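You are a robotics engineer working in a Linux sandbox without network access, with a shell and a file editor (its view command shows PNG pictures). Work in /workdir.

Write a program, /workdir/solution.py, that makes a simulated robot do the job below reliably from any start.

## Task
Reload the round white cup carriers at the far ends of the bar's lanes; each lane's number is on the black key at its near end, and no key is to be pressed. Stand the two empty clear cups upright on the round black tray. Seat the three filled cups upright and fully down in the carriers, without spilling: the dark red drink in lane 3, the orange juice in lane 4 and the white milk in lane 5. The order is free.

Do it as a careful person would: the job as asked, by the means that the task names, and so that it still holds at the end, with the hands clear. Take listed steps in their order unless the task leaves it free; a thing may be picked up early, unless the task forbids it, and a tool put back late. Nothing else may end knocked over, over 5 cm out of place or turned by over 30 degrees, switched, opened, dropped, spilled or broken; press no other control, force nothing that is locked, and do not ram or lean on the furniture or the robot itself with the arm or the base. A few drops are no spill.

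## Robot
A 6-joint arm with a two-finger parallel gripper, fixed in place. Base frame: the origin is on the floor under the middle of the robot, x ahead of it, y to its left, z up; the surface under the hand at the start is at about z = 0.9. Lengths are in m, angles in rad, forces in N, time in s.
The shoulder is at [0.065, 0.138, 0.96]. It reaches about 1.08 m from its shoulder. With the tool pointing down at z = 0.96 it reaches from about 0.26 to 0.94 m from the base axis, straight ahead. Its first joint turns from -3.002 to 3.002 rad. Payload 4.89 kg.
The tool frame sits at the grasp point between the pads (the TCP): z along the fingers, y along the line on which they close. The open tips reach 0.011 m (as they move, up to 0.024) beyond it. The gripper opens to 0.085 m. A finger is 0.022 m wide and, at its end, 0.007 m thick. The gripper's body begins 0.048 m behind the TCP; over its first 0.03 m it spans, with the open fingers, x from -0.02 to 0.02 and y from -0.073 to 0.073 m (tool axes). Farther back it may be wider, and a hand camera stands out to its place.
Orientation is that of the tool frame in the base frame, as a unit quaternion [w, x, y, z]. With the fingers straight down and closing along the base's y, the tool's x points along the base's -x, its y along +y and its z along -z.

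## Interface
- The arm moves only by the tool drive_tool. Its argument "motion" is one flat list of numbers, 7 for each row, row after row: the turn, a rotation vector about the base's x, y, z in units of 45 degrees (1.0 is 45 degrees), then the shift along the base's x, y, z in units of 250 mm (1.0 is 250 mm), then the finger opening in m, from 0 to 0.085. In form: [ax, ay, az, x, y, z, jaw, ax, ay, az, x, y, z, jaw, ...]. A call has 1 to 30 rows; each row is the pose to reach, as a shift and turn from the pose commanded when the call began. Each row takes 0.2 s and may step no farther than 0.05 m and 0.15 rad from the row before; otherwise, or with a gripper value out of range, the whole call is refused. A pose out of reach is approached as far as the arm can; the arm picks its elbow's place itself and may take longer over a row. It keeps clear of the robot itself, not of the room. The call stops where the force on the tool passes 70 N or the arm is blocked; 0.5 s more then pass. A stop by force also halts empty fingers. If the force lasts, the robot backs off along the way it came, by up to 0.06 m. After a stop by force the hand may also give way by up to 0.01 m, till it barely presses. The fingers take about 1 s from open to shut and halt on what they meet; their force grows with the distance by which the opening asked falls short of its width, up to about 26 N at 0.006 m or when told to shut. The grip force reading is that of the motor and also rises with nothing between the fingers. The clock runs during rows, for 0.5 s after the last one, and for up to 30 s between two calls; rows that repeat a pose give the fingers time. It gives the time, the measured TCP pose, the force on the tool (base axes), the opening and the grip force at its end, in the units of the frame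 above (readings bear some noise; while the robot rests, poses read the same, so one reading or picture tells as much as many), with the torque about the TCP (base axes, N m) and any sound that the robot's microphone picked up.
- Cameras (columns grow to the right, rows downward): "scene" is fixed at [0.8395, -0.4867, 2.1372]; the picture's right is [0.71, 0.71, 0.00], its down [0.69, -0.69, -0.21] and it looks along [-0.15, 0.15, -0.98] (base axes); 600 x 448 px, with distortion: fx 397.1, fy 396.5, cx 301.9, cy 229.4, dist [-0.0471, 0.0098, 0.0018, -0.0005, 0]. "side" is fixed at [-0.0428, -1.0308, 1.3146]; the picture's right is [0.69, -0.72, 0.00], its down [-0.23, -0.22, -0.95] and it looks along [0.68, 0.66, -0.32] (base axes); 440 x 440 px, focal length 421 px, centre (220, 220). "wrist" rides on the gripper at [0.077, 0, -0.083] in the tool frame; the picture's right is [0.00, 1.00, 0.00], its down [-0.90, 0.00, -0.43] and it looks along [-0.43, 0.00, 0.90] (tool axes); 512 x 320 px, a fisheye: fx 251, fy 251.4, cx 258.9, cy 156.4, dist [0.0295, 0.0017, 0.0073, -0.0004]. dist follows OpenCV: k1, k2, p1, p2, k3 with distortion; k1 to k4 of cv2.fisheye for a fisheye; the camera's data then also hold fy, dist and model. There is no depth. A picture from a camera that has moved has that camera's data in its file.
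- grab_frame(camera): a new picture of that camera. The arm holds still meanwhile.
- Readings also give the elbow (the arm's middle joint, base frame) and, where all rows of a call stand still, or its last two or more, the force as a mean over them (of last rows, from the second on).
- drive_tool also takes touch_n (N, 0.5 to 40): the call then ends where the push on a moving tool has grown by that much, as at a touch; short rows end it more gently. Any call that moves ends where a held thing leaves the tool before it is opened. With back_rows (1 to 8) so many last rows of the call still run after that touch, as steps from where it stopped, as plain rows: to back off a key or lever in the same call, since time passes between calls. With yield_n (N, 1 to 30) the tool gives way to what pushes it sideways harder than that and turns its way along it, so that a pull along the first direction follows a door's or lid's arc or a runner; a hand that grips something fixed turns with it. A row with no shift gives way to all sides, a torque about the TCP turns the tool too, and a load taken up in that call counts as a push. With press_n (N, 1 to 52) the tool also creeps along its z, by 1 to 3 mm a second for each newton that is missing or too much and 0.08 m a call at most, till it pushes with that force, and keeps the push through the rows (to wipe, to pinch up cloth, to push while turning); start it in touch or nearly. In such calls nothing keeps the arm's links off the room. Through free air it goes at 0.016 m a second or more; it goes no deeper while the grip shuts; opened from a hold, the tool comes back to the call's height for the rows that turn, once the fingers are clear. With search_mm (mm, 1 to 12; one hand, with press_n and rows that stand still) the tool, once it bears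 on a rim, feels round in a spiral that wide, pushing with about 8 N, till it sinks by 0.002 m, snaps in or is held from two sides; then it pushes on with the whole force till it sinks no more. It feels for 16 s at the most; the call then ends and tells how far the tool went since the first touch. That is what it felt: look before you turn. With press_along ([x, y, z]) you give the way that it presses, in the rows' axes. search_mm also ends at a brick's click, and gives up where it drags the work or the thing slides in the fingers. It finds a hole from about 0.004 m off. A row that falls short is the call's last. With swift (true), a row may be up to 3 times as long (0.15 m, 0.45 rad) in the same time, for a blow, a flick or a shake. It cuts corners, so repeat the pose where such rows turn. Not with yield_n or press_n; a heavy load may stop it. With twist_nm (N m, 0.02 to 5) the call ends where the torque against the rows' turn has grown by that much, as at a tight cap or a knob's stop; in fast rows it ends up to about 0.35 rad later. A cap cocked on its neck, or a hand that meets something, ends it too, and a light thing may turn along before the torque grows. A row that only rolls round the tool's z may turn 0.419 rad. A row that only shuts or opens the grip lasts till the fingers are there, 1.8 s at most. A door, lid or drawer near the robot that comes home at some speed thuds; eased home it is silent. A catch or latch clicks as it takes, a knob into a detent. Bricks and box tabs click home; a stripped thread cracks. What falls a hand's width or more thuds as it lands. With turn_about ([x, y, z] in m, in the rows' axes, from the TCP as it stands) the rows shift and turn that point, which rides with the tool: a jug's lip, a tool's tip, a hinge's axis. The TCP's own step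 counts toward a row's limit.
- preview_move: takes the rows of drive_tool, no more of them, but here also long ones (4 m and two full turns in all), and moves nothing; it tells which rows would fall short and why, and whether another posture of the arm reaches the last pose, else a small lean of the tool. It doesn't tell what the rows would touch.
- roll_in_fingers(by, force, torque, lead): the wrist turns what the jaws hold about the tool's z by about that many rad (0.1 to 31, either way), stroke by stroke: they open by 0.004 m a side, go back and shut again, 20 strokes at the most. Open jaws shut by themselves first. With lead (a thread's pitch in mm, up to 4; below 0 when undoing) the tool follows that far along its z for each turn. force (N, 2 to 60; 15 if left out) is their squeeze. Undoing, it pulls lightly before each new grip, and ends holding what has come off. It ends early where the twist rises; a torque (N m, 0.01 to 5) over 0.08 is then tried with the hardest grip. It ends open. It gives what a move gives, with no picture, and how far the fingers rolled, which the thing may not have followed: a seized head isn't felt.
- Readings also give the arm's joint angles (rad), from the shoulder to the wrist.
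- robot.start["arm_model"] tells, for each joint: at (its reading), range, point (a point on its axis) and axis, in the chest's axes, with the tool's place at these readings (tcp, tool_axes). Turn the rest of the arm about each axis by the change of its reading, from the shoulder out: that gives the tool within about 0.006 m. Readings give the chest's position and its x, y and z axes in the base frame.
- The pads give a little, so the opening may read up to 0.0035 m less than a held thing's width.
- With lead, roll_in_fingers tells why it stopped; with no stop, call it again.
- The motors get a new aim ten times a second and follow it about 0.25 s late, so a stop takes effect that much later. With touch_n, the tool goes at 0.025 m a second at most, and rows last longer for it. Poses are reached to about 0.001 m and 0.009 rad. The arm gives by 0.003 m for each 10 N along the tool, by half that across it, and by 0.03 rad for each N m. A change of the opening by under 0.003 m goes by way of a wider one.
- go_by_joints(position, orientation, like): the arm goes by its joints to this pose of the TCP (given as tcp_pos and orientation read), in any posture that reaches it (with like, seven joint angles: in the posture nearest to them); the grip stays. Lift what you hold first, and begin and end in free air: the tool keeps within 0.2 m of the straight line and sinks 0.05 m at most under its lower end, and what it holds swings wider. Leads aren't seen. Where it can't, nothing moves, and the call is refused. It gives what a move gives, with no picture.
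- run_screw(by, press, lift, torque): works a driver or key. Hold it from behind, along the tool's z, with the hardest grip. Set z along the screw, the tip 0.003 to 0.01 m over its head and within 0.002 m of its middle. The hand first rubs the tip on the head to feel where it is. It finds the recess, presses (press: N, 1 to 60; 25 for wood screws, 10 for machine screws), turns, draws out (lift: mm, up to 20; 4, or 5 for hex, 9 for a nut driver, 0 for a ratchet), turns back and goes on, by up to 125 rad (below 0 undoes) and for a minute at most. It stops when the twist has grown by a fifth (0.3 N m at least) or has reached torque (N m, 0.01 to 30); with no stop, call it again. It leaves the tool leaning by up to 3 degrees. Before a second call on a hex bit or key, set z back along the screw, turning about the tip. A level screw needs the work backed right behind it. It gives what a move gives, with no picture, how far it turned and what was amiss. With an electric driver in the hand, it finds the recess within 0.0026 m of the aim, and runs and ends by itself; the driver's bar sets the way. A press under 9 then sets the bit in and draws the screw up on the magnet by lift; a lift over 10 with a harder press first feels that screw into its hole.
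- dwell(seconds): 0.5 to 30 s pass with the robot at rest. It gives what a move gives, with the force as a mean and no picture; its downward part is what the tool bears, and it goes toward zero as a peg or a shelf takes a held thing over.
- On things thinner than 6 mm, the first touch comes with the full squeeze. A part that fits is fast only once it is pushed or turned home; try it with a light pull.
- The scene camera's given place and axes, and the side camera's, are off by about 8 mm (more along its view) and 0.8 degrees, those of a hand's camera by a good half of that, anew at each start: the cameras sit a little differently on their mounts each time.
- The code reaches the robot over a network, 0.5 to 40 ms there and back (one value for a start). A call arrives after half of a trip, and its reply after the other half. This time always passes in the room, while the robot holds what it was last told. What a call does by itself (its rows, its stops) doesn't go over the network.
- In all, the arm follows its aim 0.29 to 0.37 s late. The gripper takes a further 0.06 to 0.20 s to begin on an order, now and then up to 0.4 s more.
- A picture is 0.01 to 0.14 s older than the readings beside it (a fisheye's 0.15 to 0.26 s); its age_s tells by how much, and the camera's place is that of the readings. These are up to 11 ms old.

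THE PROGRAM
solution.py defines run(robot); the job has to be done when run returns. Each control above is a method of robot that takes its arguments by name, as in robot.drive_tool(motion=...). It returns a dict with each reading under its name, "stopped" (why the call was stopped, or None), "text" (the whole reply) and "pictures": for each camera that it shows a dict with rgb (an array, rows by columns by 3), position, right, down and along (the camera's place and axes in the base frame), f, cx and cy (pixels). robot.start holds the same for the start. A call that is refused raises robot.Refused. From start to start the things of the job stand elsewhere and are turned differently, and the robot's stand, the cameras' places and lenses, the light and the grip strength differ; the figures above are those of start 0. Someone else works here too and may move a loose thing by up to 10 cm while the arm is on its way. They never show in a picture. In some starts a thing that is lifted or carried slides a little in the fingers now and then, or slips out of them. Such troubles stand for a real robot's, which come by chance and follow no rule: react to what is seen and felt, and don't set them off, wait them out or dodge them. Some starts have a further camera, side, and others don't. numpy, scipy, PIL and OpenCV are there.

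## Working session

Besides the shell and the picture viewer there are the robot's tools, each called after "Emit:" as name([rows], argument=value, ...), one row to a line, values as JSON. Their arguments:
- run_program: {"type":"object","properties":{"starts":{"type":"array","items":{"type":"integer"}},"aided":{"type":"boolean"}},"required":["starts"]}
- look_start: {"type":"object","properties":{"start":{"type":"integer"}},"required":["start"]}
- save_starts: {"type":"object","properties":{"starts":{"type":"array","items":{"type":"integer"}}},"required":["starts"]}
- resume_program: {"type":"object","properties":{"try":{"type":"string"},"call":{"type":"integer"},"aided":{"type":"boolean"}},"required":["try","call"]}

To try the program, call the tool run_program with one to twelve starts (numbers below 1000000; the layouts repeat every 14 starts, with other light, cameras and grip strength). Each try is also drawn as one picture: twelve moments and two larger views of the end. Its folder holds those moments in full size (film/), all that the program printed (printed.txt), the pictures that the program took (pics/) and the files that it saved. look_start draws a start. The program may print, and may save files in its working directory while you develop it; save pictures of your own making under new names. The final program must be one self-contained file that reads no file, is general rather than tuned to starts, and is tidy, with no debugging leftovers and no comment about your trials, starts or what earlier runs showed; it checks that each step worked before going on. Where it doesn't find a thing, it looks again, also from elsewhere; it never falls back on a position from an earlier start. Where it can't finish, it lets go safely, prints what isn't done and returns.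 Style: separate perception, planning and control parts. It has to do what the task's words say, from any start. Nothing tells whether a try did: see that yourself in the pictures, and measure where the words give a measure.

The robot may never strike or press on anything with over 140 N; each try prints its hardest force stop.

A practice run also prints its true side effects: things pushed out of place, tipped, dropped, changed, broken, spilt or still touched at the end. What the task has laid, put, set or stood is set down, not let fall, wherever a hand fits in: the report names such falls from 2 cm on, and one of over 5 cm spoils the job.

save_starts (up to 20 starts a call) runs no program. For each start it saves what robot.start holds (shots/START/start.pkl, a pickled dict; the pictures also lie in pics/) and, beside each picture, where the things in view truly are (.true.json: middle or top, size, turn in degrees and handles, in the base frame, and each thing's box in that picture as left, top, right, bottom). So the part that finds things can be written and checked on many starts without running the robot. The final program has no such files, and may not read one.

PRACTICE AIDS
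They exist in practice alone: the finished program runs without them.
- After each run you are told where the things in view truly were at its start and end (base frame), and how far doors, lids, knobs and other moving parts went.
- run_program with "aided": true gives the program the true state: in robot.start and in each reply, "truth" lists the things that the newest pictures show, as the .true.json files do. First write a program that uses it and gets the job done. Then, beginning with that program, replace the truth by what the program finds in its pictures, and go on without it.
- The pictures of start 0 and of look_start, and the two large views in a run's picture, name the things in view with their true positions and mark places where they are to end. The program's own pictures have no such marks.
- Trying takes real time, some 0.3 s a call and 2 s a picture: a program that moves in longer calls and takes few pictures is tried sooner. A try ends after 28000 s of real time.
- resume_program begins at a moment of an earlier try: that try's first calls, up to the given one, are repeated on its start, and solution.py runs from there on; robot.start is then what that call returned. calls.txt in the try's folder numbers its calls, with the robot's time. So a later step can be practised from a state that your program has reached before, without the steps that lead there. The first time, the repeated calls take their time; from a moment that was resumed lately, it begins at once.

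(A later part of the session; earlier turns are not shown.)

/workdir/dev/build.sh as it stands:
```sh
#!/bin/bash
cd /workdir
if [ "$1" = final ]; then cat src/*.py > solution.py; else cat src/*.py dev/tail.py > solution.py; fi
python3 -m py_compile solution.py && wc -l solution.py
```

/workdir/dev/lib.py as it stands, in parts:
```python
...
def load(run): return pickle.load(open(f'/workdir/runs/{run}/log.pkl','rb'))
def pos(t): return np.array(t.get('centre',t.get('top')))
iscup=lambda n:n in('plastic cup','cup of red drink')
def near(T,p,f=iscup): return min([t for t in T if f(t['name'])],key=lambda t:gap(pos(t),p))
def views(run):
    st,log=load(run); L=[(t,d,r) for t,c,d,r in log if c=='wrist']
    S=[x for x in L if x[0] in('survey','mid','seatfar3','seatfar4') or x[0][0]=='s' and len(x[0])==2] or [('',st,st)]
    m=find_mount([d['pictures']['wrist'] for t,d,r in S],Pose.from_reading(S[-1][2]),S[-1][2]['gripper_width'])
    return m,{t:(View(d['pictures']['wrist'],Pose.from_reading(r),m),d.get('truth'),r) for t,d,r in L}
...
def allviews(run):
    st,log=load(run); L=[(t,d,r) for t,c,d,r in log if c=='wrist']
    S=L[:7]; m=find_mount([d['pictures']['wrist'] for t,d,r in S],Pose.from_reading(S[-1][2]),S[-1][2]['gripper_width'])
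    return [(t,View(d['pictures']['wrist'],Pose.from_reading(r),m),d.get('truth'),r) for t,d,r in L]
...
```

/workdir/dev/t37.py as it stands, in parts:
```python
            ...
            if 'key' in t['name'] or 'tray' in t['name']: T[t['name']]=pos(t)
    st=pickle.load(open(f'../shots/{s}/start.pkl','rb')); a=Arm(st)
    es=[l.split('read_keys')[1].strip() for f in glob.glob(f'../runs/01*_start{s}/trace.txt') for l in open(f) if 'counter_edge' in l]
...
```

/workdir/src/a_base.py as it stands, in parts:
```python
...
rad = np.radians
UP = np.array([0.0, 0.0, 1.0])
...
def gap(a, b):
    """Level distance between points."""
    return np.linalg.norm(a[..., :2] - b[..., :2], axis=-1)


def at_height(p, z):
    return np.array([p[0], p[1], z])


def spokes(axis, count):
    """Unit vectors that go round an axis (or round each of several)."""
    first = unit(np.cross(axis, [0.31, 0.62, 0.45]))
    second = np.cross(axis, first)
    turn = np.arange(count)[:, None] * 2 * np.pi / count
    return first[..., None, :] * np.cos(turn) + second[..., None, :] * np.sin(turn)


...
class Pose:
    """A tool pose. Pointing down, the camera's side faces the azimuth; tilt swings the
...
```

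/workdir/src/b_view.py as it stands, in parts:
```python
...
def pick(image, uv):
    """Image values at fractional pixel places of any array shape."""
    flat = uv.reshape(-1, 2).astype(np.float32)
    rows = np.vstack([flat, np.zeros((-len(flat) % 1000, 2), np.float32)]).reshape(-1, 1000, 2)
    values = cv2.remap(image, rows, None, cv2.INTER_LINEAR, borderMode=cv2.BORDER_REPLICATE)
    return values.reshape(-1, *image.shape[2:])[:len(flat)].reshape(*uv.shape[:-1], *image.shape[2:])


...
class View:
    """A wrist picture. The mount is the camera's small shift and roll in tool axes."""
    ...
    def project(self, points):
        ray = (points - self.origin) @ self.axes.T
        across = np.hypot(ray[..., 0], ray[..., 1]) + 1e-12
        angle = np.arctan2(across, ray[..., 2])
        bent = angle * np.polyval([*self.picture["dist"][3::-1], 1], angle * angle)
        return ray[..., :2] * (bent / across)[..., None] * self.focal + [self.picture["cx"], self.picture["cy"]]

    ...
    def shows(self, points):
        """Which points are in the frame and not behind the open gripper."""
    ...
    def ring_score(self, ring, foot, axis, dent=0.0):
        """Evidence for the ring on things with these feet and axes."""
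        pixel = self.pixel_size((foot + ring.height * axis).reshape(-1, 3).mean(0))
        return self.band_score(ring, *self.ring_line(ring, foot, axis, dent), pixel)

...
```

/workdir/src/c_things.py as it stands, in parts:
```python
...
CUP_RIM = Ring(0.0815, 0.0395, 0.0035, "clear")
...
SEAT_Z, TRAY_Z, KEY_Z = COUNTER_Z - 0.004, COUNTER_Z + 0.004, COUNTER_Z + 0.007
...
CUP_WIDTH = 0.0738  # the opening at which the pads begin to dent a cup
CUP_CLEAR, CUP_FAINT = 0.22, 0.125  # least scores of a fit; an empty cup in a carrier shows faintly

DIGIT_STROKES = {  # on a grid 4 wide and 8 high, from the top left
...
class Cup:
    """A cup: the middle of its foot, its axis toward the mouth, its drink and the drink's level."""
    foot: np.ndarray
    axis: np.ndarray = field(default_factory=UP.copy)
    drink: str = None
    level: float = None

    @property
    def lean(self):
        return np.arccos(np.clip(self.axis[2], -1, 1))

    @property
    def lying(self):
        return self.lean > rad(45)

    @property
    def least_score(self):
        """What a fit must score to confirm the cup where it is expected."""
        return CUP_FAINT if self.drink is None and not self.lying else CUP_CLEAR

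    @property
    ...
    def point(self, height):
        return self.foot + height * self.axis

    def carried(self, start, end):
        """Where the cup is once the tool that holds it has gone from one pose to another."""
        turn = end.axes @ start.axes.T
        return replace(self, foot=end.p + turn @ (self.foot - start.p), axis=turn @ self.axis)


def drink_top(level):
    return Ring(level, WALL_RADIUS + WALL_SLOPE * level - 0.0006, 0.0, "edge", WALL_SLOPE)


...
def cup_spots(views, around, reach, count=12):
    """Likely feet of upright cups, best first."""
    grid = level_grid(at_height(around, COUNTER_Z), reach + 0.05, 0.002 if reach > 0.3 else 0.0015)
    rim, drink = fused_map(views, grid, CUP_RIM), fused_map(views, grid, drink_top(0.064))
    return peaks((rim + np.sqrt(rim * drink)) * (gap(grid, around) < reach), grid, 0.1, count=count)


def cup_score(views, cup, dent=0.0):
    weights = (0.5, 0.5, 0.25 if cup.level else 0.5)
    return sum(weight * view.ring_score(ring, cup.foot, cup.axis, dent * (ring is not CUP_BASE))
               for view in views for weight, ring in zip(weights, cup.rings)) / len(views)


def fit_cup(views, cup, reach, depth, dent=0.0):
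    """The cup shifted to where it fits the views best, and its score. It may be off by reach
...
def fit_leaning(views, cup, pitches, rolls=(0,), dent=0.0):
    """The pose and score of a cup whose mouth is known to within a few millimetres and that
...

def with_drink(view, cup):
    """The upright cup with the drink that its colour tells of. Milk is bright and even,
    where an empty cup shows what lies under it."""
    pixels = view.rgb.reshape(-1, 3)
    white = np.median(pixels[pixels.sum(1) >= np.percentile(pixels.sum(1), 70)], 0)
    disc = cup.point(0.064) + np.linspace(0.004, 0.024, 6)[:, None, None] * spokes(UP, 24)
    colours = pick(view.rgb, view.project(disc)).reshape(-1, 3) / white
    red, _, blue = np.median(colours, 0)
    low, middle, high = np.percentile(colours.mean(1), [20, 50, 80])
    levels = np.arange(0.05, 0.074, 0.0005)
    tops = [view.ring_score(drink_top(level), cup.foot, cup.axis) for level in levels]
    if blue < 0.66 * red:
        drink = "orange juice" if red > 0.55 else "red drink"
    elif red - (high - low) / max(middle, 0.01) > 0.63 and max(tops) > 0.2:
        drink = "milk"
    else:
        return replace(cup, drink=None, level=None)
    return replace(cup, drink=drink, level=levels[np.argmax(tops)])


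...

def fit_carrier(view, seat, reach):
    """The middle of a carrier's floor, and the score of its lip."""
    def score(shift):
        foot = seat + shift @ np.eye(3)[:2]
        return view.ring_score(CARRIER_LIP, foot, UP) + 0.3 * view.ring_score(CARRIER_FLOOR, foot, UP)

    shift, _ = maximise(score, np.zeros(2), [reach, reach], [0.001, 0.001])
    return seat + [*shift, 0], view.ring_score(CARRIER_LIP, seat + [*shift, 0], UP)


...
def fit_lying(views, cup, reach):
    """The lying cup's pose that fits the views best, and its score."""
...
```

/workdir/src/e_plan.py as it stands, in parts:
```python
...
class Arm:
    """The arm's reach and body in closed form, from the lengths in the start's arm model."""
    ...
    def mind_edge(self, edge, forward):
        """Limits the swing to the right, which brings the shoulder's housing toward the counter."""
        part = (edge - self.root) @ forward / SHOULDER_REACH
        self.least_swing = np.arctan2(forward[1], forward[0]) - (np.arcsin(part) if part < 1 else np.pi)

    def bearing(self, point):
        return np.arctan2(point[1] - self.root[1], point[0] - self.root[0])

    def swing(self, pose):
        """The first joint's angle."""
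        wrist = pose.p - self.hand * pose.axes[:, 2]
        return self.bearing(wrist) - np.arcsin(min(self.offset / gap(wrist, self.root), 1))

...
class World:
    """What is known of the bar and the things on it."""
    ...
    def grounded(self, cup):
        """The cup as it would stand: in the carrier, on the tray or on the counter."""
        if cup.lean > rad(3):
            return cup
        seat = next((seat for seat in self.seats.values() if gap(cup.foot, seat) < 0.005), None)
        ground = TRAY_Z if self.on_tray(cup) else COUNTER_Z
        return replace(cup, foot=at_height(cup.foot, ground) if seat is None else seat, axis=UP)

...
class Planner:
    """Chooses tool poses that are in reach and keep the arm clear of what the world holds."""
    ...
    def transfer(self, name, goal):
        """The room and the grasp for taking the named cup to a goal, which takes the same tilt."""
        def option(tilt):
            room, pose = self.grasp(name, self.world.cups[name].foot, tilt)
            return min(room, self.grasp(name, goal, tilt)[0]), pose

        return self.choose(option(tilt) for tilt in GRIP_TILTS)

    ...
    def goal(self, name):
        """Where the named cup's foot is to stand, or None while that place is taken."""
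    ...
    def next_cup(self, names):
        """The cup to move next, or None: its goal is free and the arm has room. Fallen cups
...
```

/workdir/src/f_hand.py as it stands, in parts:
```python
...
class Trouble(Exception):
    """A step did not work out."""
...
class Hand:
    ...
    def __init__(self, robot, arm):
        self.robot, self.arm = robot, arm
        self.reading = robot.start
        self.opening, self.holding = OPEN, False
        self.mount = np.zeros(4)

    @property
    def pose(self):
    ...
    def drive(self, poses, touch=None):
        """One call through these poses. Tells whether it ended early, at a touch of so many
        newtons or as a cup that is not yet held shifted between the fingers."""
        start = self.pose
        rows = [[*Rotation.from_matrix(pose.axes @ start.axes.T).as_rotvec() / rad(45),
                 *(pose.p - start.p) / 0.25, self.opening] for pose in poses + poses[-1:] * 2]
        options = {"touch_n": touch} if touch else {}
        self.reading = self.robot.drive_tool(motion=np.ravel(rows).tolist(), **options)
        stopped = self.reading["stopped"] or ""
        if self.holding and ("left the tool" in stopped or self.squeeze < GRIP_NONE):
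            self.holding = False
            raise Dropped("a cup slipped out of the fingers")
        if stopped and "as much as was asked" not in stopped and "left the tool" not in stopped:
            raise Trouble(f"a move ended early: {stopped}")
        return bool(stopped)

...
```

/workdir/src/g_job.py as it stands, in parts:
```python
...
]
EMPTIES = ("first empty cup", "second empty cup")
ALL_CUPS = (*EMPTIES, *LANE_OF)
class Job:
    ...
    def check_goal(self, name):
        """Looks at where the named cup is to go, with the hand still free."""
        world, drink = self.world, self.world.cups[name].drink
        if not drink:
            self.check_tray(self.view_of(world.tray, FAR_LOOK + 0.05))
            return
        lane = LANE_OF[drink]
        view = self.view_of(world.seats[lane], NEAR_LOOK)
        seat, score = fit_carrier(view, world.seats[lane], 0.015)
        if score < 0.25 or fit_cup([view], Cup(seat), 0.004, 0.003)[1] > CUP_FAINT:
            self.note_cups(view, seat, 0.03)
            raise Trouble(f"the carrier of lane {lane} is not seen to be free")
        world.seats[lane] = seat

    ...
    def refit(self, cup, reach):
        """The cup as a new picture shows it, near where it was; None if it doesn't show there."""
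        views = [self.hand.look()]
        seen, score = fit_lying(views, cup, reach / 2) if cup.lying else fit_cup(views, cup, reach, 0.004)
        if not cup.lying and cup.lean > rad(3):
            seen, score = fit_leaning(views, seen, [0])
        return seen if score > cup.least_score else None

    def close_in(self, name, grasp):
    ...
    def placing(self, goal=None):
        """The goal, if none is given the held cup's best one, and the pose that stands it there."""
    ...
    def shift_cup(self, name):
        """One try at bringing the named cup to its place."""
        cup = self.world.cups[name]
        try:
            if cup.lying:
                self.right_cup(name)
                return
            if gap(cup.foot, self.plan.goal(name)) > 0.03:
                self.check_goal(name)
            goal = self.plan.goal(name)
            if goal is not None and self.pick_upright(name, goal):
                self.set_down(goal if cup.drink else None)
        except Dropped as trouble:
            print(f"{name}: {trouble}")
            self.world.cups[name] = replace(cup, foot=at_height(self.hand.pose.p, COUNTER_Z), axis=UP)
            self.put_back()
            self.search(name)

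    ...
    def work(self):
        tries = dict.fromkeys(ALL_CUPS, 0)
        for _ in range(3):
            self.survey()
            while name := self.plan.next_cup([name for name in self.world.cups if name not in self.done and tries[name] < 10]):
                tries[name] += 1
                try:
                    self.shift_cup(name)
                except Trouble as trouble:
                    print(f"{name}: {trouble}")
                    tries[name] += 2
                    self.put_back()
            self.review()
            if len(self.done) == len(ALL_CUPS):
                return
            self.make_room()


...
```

View /workdir/view/a.png

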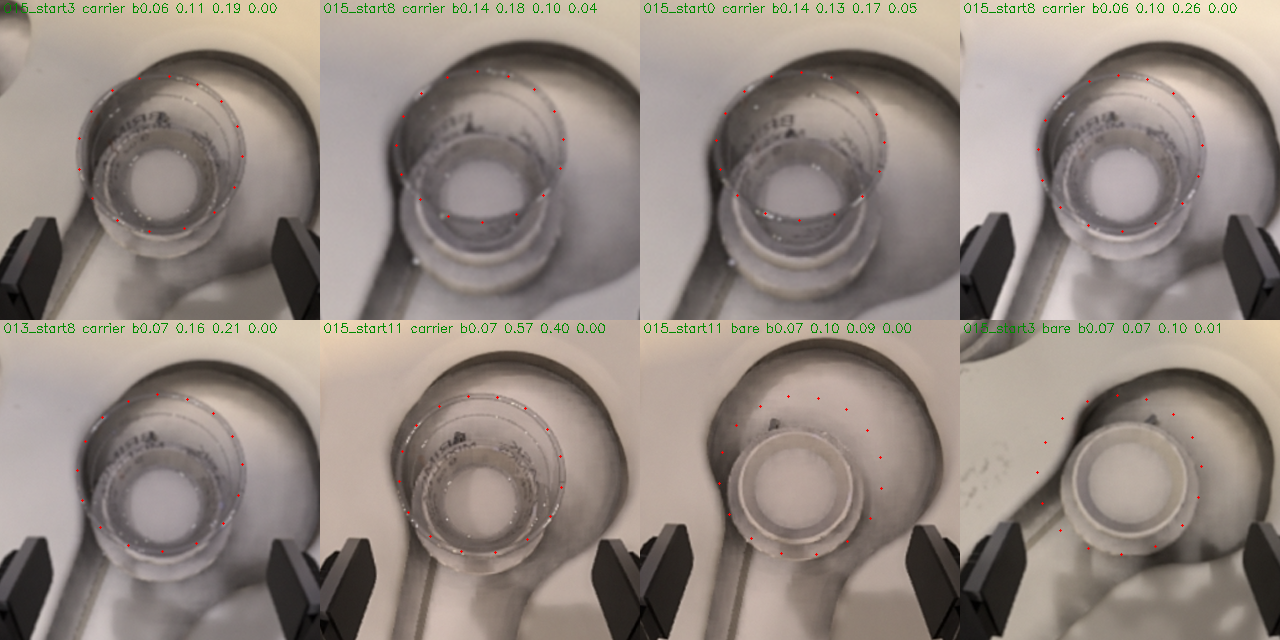

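```bash
cd /workdir && python3 - <<'E'
def sub(f,a,b):
    s=open(f).read(); assert s.count(a)==1,(f,a,s.count(a)); open(f,'w').write(s.replace(a,b))
c='src/c_things.py'
sub(c,'''CUP_CLEAR, CUP_FAINT = 0.22, 0.125  # least scores of a fit; an empty cup in a carrier shows faintly
''','''CUP_CLEAR = 0.22  # the least score of a fit
''')
sub(c,'''    """A cup: the middle of its foot, its axis toward the mouth, its drink and the drink's level."""
''','''    """A cup: the middle of its foot, its axis toward the mouth, its drink, the drink's level
    and whether it sits in a carrier."""
''')
sub(c,'''    level: float = None
''','''    level: float = None
    seated: bool = False
''')
sub(c,'''    @property
    def least_score(self):
        """What a fit must score to confirm the cup where it is expected."""
        return CUP_FAINT if self.drink is None and not self.lying else CUP_CLEAR

''','')
sub(c,'''axis=turn @ self.axis)
''','''axis=turn @ self.axis, seated=False)
''')
s=open(c).read(); a=s.index('def with_drink'); b=s.index('def fit_carrier')
s=s[:a]+'''def inside(view, cup):
    """The red and the blue of what shows in an upright cup, against white, and how mottled it is."""
    pixels = view.rgb.reshape(-1, 3)
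    white = np.median(pixels[pixels.sum(1) >= np.percentile(pixels.sum(1), 70)], 0)
    disc = cup.point(0.064) + np.linspace(0.004, 0.024, 6)[:, None, None] * spokes(UP, 24)
    colours = pick(view.rgb, view.project(disc)).reshape(-1, 3) / white
    red, _, blue = np.median(colours, 0)
    low, middle, high = np.percentile(colours.mean(1), [20, 50, 80])
    return red, blue, (high - low) / max(middle, 0.01)


def with_drink(view, cup):
    """The upright cup with the drink that its colour tells of. Milk is bright and even,
    where an empty cup shows what lies under it."""
    empty, (red, blue, mottle) = replace(cup, drink=None, level=None), inside(view, cup)
    levels = np.arange(0.05, 0.074, 0.0005)
    tops = [view.ring_score(drink_top(level), cup.foot, cup.axis) for level in levels]
    if blue < 0.66 * red:
        drink = "orange juice" if red > 0.55 else "red drink"
    elif red - mottle > 0.63 and max(tops) > 0.2 and cup_score([view], empty) > mottle + 0.03:
        drink = "milk"
    else:
        return empty
    return replace(cup, drink=drink, level=levels[np.argmax(tops)])


def sureness(view, cup):
    """The score of a fitted upright cup, with credit for what else tells of it: a drink's
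    colour, or the way an empty cup, whose rings show faintly there, mottles a carrier."""
    score = cup_score([view], cup)
    if not cup.seated:
        return score
    if cup.drink:
        return score + 0.04
    return score + 0.085 + 0.5 * np.clip(inside(view, cup)[2] - 0.2, -0.1, 0.1)


def upright_cups(view, around, reach, seats, expected=()):
    """The upright cups that one near view shows round a place: in the carriers, where cups
    are expected, or elsewhere."""
    likely = [cup for cup in [*(Cup(seat, seated=True) for seat in seats), *expected] if gap(cup.foot, around) < reach]
    others = [Cup(foot) for foot in cup_spots([view], around, reach, count=4)
              if all(gap(foot, seat) > 0.06 for seat in seats)]
    fits = []
    for guess in likely + others:
        cup = with_drink(view, fit_cup([view], guess, 0.006, 0.004)[0])
        cup, _ = fit_cup([view], cup, 0.003, 0.002)
        if view.shows(cup.point(CUP_RIM.height)):
            fits.append((sureness(view, cup), cup))
    cups = [cup for score, cup in sorted(fits, key=lambda fit: -fit[0]) if score > CUP_CLEAR]
    return [cup for i, cup in enumerate(cups) if all(gap(cup.foot, other.foot) > 0.06 for other in cups[:i])]


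'''+s[b:]
s=s.replace('''with credit for what else tells of it: a drink's
    colour, or the way an empty cup, whose rings show faintly there, mottles a carrier."""''','''with credit for sitting in a carrier, where its
    rings show faintly but an empty cup mottles the carrier's smooth inside."""''')
open(c,'w').write(s)
sub('src/e_plan.py','''if seat is None else seat, axis=UP)''','''if seat is None else seat, axis=UP, seated=seat is not None)''')
g='src/g_job.py'
sub(g,'''        if score < 0.25 or fit_cup([view], Cup(seat), 0.004, 0.003)[1] > CUP_FAINT:
''','''        if score < 0.25 or upright_cups(view, seat, 0.03, [seat]):
''')
sub(g,'''        seen, score = fit_lying(views, cup, reach / 2) if cup.lying else fit_cup(views, cup, reach, 0.004)
        if not cup.lying and cup.lean > rad(3):
            seen, score = fit_leaning(views, seen, [0])
        return seen if score > cup.least_score else None
''','''        if cup.lying:
            seen, score = fit_lying(views, cup, reach / 2)
        else:
            seen, _ = fit_cup(views, cup, reach, 0.004)
            if cup.lean > rad(3):
                seen, _ = fit_leaning(views, seen, [0])
            score = sureness(views[0], seen)
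        return seen if score > CUP_CLEAR else None
''')
E
grep -n "CUP_FAINT\|least_score" src/*; cd dev; cat > t43.py <<'E'
from lib import *
S=pickle.load(open('near.pkl','rb')); R=pickle.load(open('feat.pkl','rb'))
import collections
D=collections.defaultdict(list)
for r in R:
    run,t,pic,pose,m,back,aim,c=S[r[0]]
    if run[:3]=='014' or r[3]=='tray': continue
    v=View(pic,Pose(*pose),m); g=Cup(pos(c)-.041*UP,seated=r[3]=='carrier') if c else Cup(at_height(aim,SEAT_Z),seated=True)
    cup=with_drink(v,fit_cup([v],g,.006,.004)[0]); cup,_=fit_cup([v],cup,.003,.002); D[r[3],str(r[4]),str(cup.drink)].append(sureness(v,cup))
for run in ['015_start0','015_start3','015_start4','015_start8','015_start9','015_start11']:
    for t,v,T,r in allviews(run):
        if 'refit' in t and v.pose.p[2]<.97 and v.pose.p[0]>.93:
            c=near(T,v.pose.p)
            if pos(c)[2]<.939 and c['tilt']<3:
                cup=fit_cup([v],Cup(pos(c)-.041*UP,seated=True),.006,.004)[0]; D['in grasp','',''].append(sureness(v,cup))
for k,v in sorted(D.items()): print(k,len(v),np.percentile(v,[0,5,20,50,95,100]).round(2))
import json
for s in range(14):
    T={}
    for f in glob.glob(f'../shots/{s}/**/*scene*.true.json',recursive=True):
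        j=json.load(open(f)); j=j if isinstance(j,list) else j.get('things',j)
        print(s,[(t['name'][:3],*pos(t)[:2].round(2).tolist(),'C' if pos(t)[2]<.939 else '') for t in j if iscup(t['name'])])
E
python3 t43.py
```

```text
('bare', 'None', 'None') 2 [0.13 0.13 0.13 0.13 0.13 0.13]
('bare', 'milk', 'None') 35 [0.08 0.09 0.1  0.11 0.14 0.15]
('carrier', 'None', 'None') 63 [0.29 0.32 0.34 0.42 0.56 0.62]
('carrier', 'milk', 'milk') 29 [0.34 0.38 0.4  0.46 0.57 0.58]
('carrier', 'orange juice', 'orange juice') 28 [0.27 0.3  0.31 0.33 0.39 0.4 ]
('carrier', 'red drink', 'red drink') 23 [0.39 0.42 0.45 0.49 0.55 0.55]
('counter', 'milk', 'milk') 30 [0.39 0.43 0.47 0.51 0.56 0.57]
('counter', 'orange juice', 'orange juice') 27 [0.32 0.35 0.4  0.44 0.59 0.6 ]
('counter', 'red drink', 'red drink') 30 [0.34 0.35 0.36 0.38 0.5  0.54]
('in grasp', '', '') 12 [0.55 0.55 0.57 0.62 0.69 0.7 ]
0 [('pla', 1.0, 0.12, 'C'), ('pla', 1.01, -0.15, 'C'), ('cup', 0.71, -0.56, ''), ('pla', 0.8, -0.67, ''), ('pla', 0.87, -0.5, '')]
1 [('pla', 1.0, 0.02, 'C'), ('pla', 1.01, -0.25, 'C'), ('cup', 0.75, -0.34, ''), ('pla', 0.82, -0.56, ''), ('pla', 0.97, -0.51, '')]
2 [('pla', 1.0, 0.12, 'C'), ('pla', 1.01, -0.15, 'C'), ('cup', 0.69, -0.44, ''), ('pla', 0.75, -0.6, ''), ('pla', 0.97, -0.48, '')]
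3 [('pla', 1.0, 0.22, 'C'), ('pla', 1.01, -0.05, 'C'), ('cup', 0.58, -0.27, ''), ('pla', 0.88, -0.52, ''), ('pla', 0.92, -0.3, '')]
4 [('pla', 1.0, 0.22, 'C'), ('pla', 1.01, -0.05, 'C'), ('cup', 0.55, -0.28, ''), ('pla', 0.91, -0.53, ''), ('pla', 0.94, -0.41, '')]
5 [('pla', 1.0, 0.22, 'C'), ('pla', 1.01, -0.05, 'C'), ('cup', 0.99, -0.38, ''), ('pla', 0.78, -0.58, ''), ('pla', 0.86, -0.38, '')]
6 [('pla', 1.0, 0.22, 'C'), ('pla', 1.01, -0.05, 'C'), ('cup', 0.9, -0.47, ''), ('pla', 0.73, -0.5, ''), ('pla', 0.88, -0.33, '')]
7 [('pla', 1.0, 0.02, 'C'), ('pla', 1.01, -0.25, 'C'), ('cup', 0.75, -0.42, ''), ('pla', 0.77, -0.69, ''), ('pla', 0.94, -0.48, '')]
8 [('pla', 1.0, 0.07, 'C'), ('pla', 1.01, -0.2, 'C'), ('cup', 0.56, -0.46, ''), ('pla', 0.86, -0.54, ''), ('pla', 0.95, -0.43, '')]
9 [('pla', 0.96, 0.27, 'C'), ('pla', 0.96, 0.0, 'C'), ('cup', 0.81, -0.27, ''), ('pla', 0.73, -0.44, ''), ('pla', 0.94, -0.36, '')]
10 [('pla', 1.0, 0.22, 'C'), ('pla', 1.01, -0.05, 'C'), ('cup', 0.88, -0.29, ''), ('pla', 0.83, -0.59, ''), ('pla', 0.88, -0.44, '')]
11 [('pla', 1.0, 0.22, 'C'), ('pla', 1.01, -0.05, 'C'), ('cup', 0.75, -0.18, ''), ('pla', 0.86, -0.48, ''), ('pla', 0.94, -0.3, '')]
12 [('pla', 1.0, 0.22, 'C'), ('pla', 1.01, -0.05, 'C'), ('cup', 0.8, -0.28, ''), ('pla', 0.93, -0.44, ''), ('pla', 0.98, -0.3, '')]
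13 [('pla', 1.0, 0.22, 'C'), ('pla', 1.01, -0.05, 'C'), ('cup', 0.69, -0.4, ''), ('pla', 0.77, -0.56, ''), ('pla', 0.98, -0.39, '')]
```

```bash
cd /workdir && python3 - <<'E'
def sub(f,a,b):
    s=open(f).read(); assert s.count(a)==1,(f,a,s.count(a)); open(f,'w').write(s.replace(a,b))
sub('src/f_hand.py','''        self.mount = np.zeros(4)
''','''        self.mount = np.zeros(4)
        self.blocks = 0  # moves that something stood in the way of
''')
sub('src/f_hand.py','''            raise Trouble(f"a move ended early''','''            self.blocks += 1
            raise Trouble(f"a move ended early''')
sub('src/g_job.py','''                except Trouble as trouble:
                    print(f"{name}: {trouble}")
                    tries''','''                except Trouble as trouble:
                    if self.hand.blocks > 2:
                        raise
                    print(f"{name}: {trouble}")
                    tries''')
E
dev/build.sh; cd dev; cat > t44.py <<'E'
from lib import *
import json,time
for s in range(14):
    st=pickle.load(open(f'../shots/{s}/start.pkl','rb')); arm=Arm(st); w=World(); P=Planner(arm,w)
    j=json.load(open(glob.glob(f'../shots/{s}/**/*scene*.true.json',recursive=True)[0])); j=j if isinstance(j,list) else j.get('things',j)
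    C=[t for t in j if iscup(t['name'])]; w.tray=at_height([pos(t) for t in j if 'tray' in t['name']][0],TRAY_Z)
    w.forward=np.array([1.,0,0]); w.edge=np.array([.253 if s==9 else .303,0,.9]); arm.mind_edge(w.edge,w.forward)
    a,b=pos(C[0]),pos(C[1]); w.seats={4:at_height(a,SEAT_Z),5:at_height(b,SEAT_Z),3:at_height(a+[-.01,.257,0],SEAT_Z)}
    for n,t,d in zip(['first empty cup','second empty cup','red drink','orange juice','milk'],C,[None,None,'red drink','orange juice','milk']): w.cups[n]=Cup(pos(t)-.041*UP,drink=d)
    todo=list(w.cups); o=[]; t0=time.time()
    while n:=P.next_cup(todo):
        g=P.goal(n); room,gr=P.transfer(n,g); r2,down=P.placing(n,w.cups[n],gr,g)
        o.append(f"{n[:3]} t{np.degrees(gr.tilt):.0f} s{np.degrees(gr.azimuth-arm.bearing(gr.p)):.0f}>{np.degrees(down.azimuth-arm.bearing(down.p)):.0f} r{min(room,r2)*1e3:.0f}"+('' if w.cups[n].drink else f" sw{np.degrees(arm.swing(down)):.0f} {(g-w.tray)[:2].round(2)}")); w.cups[n]=replace(w.cups[n],foot=g); todo.remove(n)
    print(s,' | '.join(o),todo,'%.1fs'%(time.time()-t0))
E
python3 t44.py
```

```text
1525 solution.py
0 red t42 s12>12 r15 | fir t42 s12>12 r15 sw-82 [-0.07 -0.02] | ora t42 s12>12 r15 | sec t42 s12>12 r15 sw-70 [0.03 0.07] | mil t42 s12>12 r15 [] 0.1s
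1 red t42 s12>12 r15 | fir t42 s12>12 r15 sw-80 [-0.07 -0.02] | ora t42 s12>12 r15 | sec t42 s12>12 r15 sw-70 [0.03 0.07] | mil t44 s12>12 r15 [] 0.2s
2 red t42 s12>12 r15 | fir t42 s12>12 r15 sw-81 [-0.07 -0.02] | ora t42 s12>12 r15 | sec t42 s12>12 r15 sw-69 [0.03 0.07] | mil t42 s12>12 r15 [] 0.1s
3 red t46 s12>12 r15 | fir t42 s12>12 r15 sw-80 [-0.07 -0.02] | ora t42 s12>12 r15 | sec t42 s12>12 r15 sw-70 [0.03 0.07] | mil t42 s12>12 r15 [] 0.2s
4 red t46 s12>12 r15 | fir t42 s12>12 r15 sw-77 [-0.07 -0.02] | ora t42 s20>12 r15 | sec t42 s12>12 r15 sw-66 [0.03 0.07] | mil t42 s12>12 r15 [] 0.2s
5 fir t42 s12>12 r15 sw-81 [-0.07 -0.02] | ora t42 s12>12 r15 | sec t42 s12>12 r15 sw-71 [0.03 0.07] | mil t42 s12>12 r15 | red t46 s12>12 r15 [] 0.8s
6 red t46 s12>12 r15 | fir t42 s12>12 r15 sw-77 [-0.03 -0.07] | ora t42 s12>12 r15 | sec t42 s12>12 r15 sw-64 [0.07 0.02] | mil t42 s12>12 r15 [] 0.2s
7 red t42 s12>12 r15 | fir t42 s12>12 r15 sw-78 [-0.07 -0.02] | ora t42 s12>12 r15 | sec t42 s12>12 r15 sw-67 [0.03 0.07] | mil t42 s12>12 r15 [] 0.1s
8 red t42 s12>12 r15 | fir t42 s12>12 r15 sw-72 [0.06 0.05] | ora t42 s12>12 r15 | sec t42 s12>12 r15 sw-82 [-0.07  0.01] | mil t42 s12>12 r15 [] 0.1s
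9 red t42 s12>12 r15 | fir t42 s12>12 r15 sw-48 [0.09 0.03] | ora t42 s12>12 r15 | sec t42 s12>6 r15 sw-60 [ 0.03 -0.09] | mil t42 s12>12 r15 [] 0.1s
10 red t46 s12>12 r15 | fir t42 s12>12 r15 sw-78 [-0.07 -0.02] | ora t42 s12>12 r15 | sec t42 s12>12 r15 sw-68 [0.06 0.05] | mil t42 s12>12 r15 [] 0.2s
11 red t46 s12>12 r15 | fir t42 s12>12 r15 sw-70 [-0.01 -0.1 ] | ora t42 s12>12 r15 | sec t42 s12>12 r15 sw-55 [0.09 0.03] | mil t42 s12>12 r15 [] 0.2s
12 red t46 s12>12 r15 | fir t42 s12>12 r15 sw-64 [0.07 0.02] | ora t42 s12>12 r15 | sec t42 s12>12 r15 sw-78 [-0.03 -0.07] | mil t42 s12>12 r15 [] 0.2s
13 red t46 s12>12 r15 | fir t42 s12>12 r15 sw-82 [-0.07 -0.02] | ora t42 s12>12 r15 | sec t42 s12>12 r15 sw-71 [0.03 0.07] | mil t42 s12>12 r15 [] 0.2s
```

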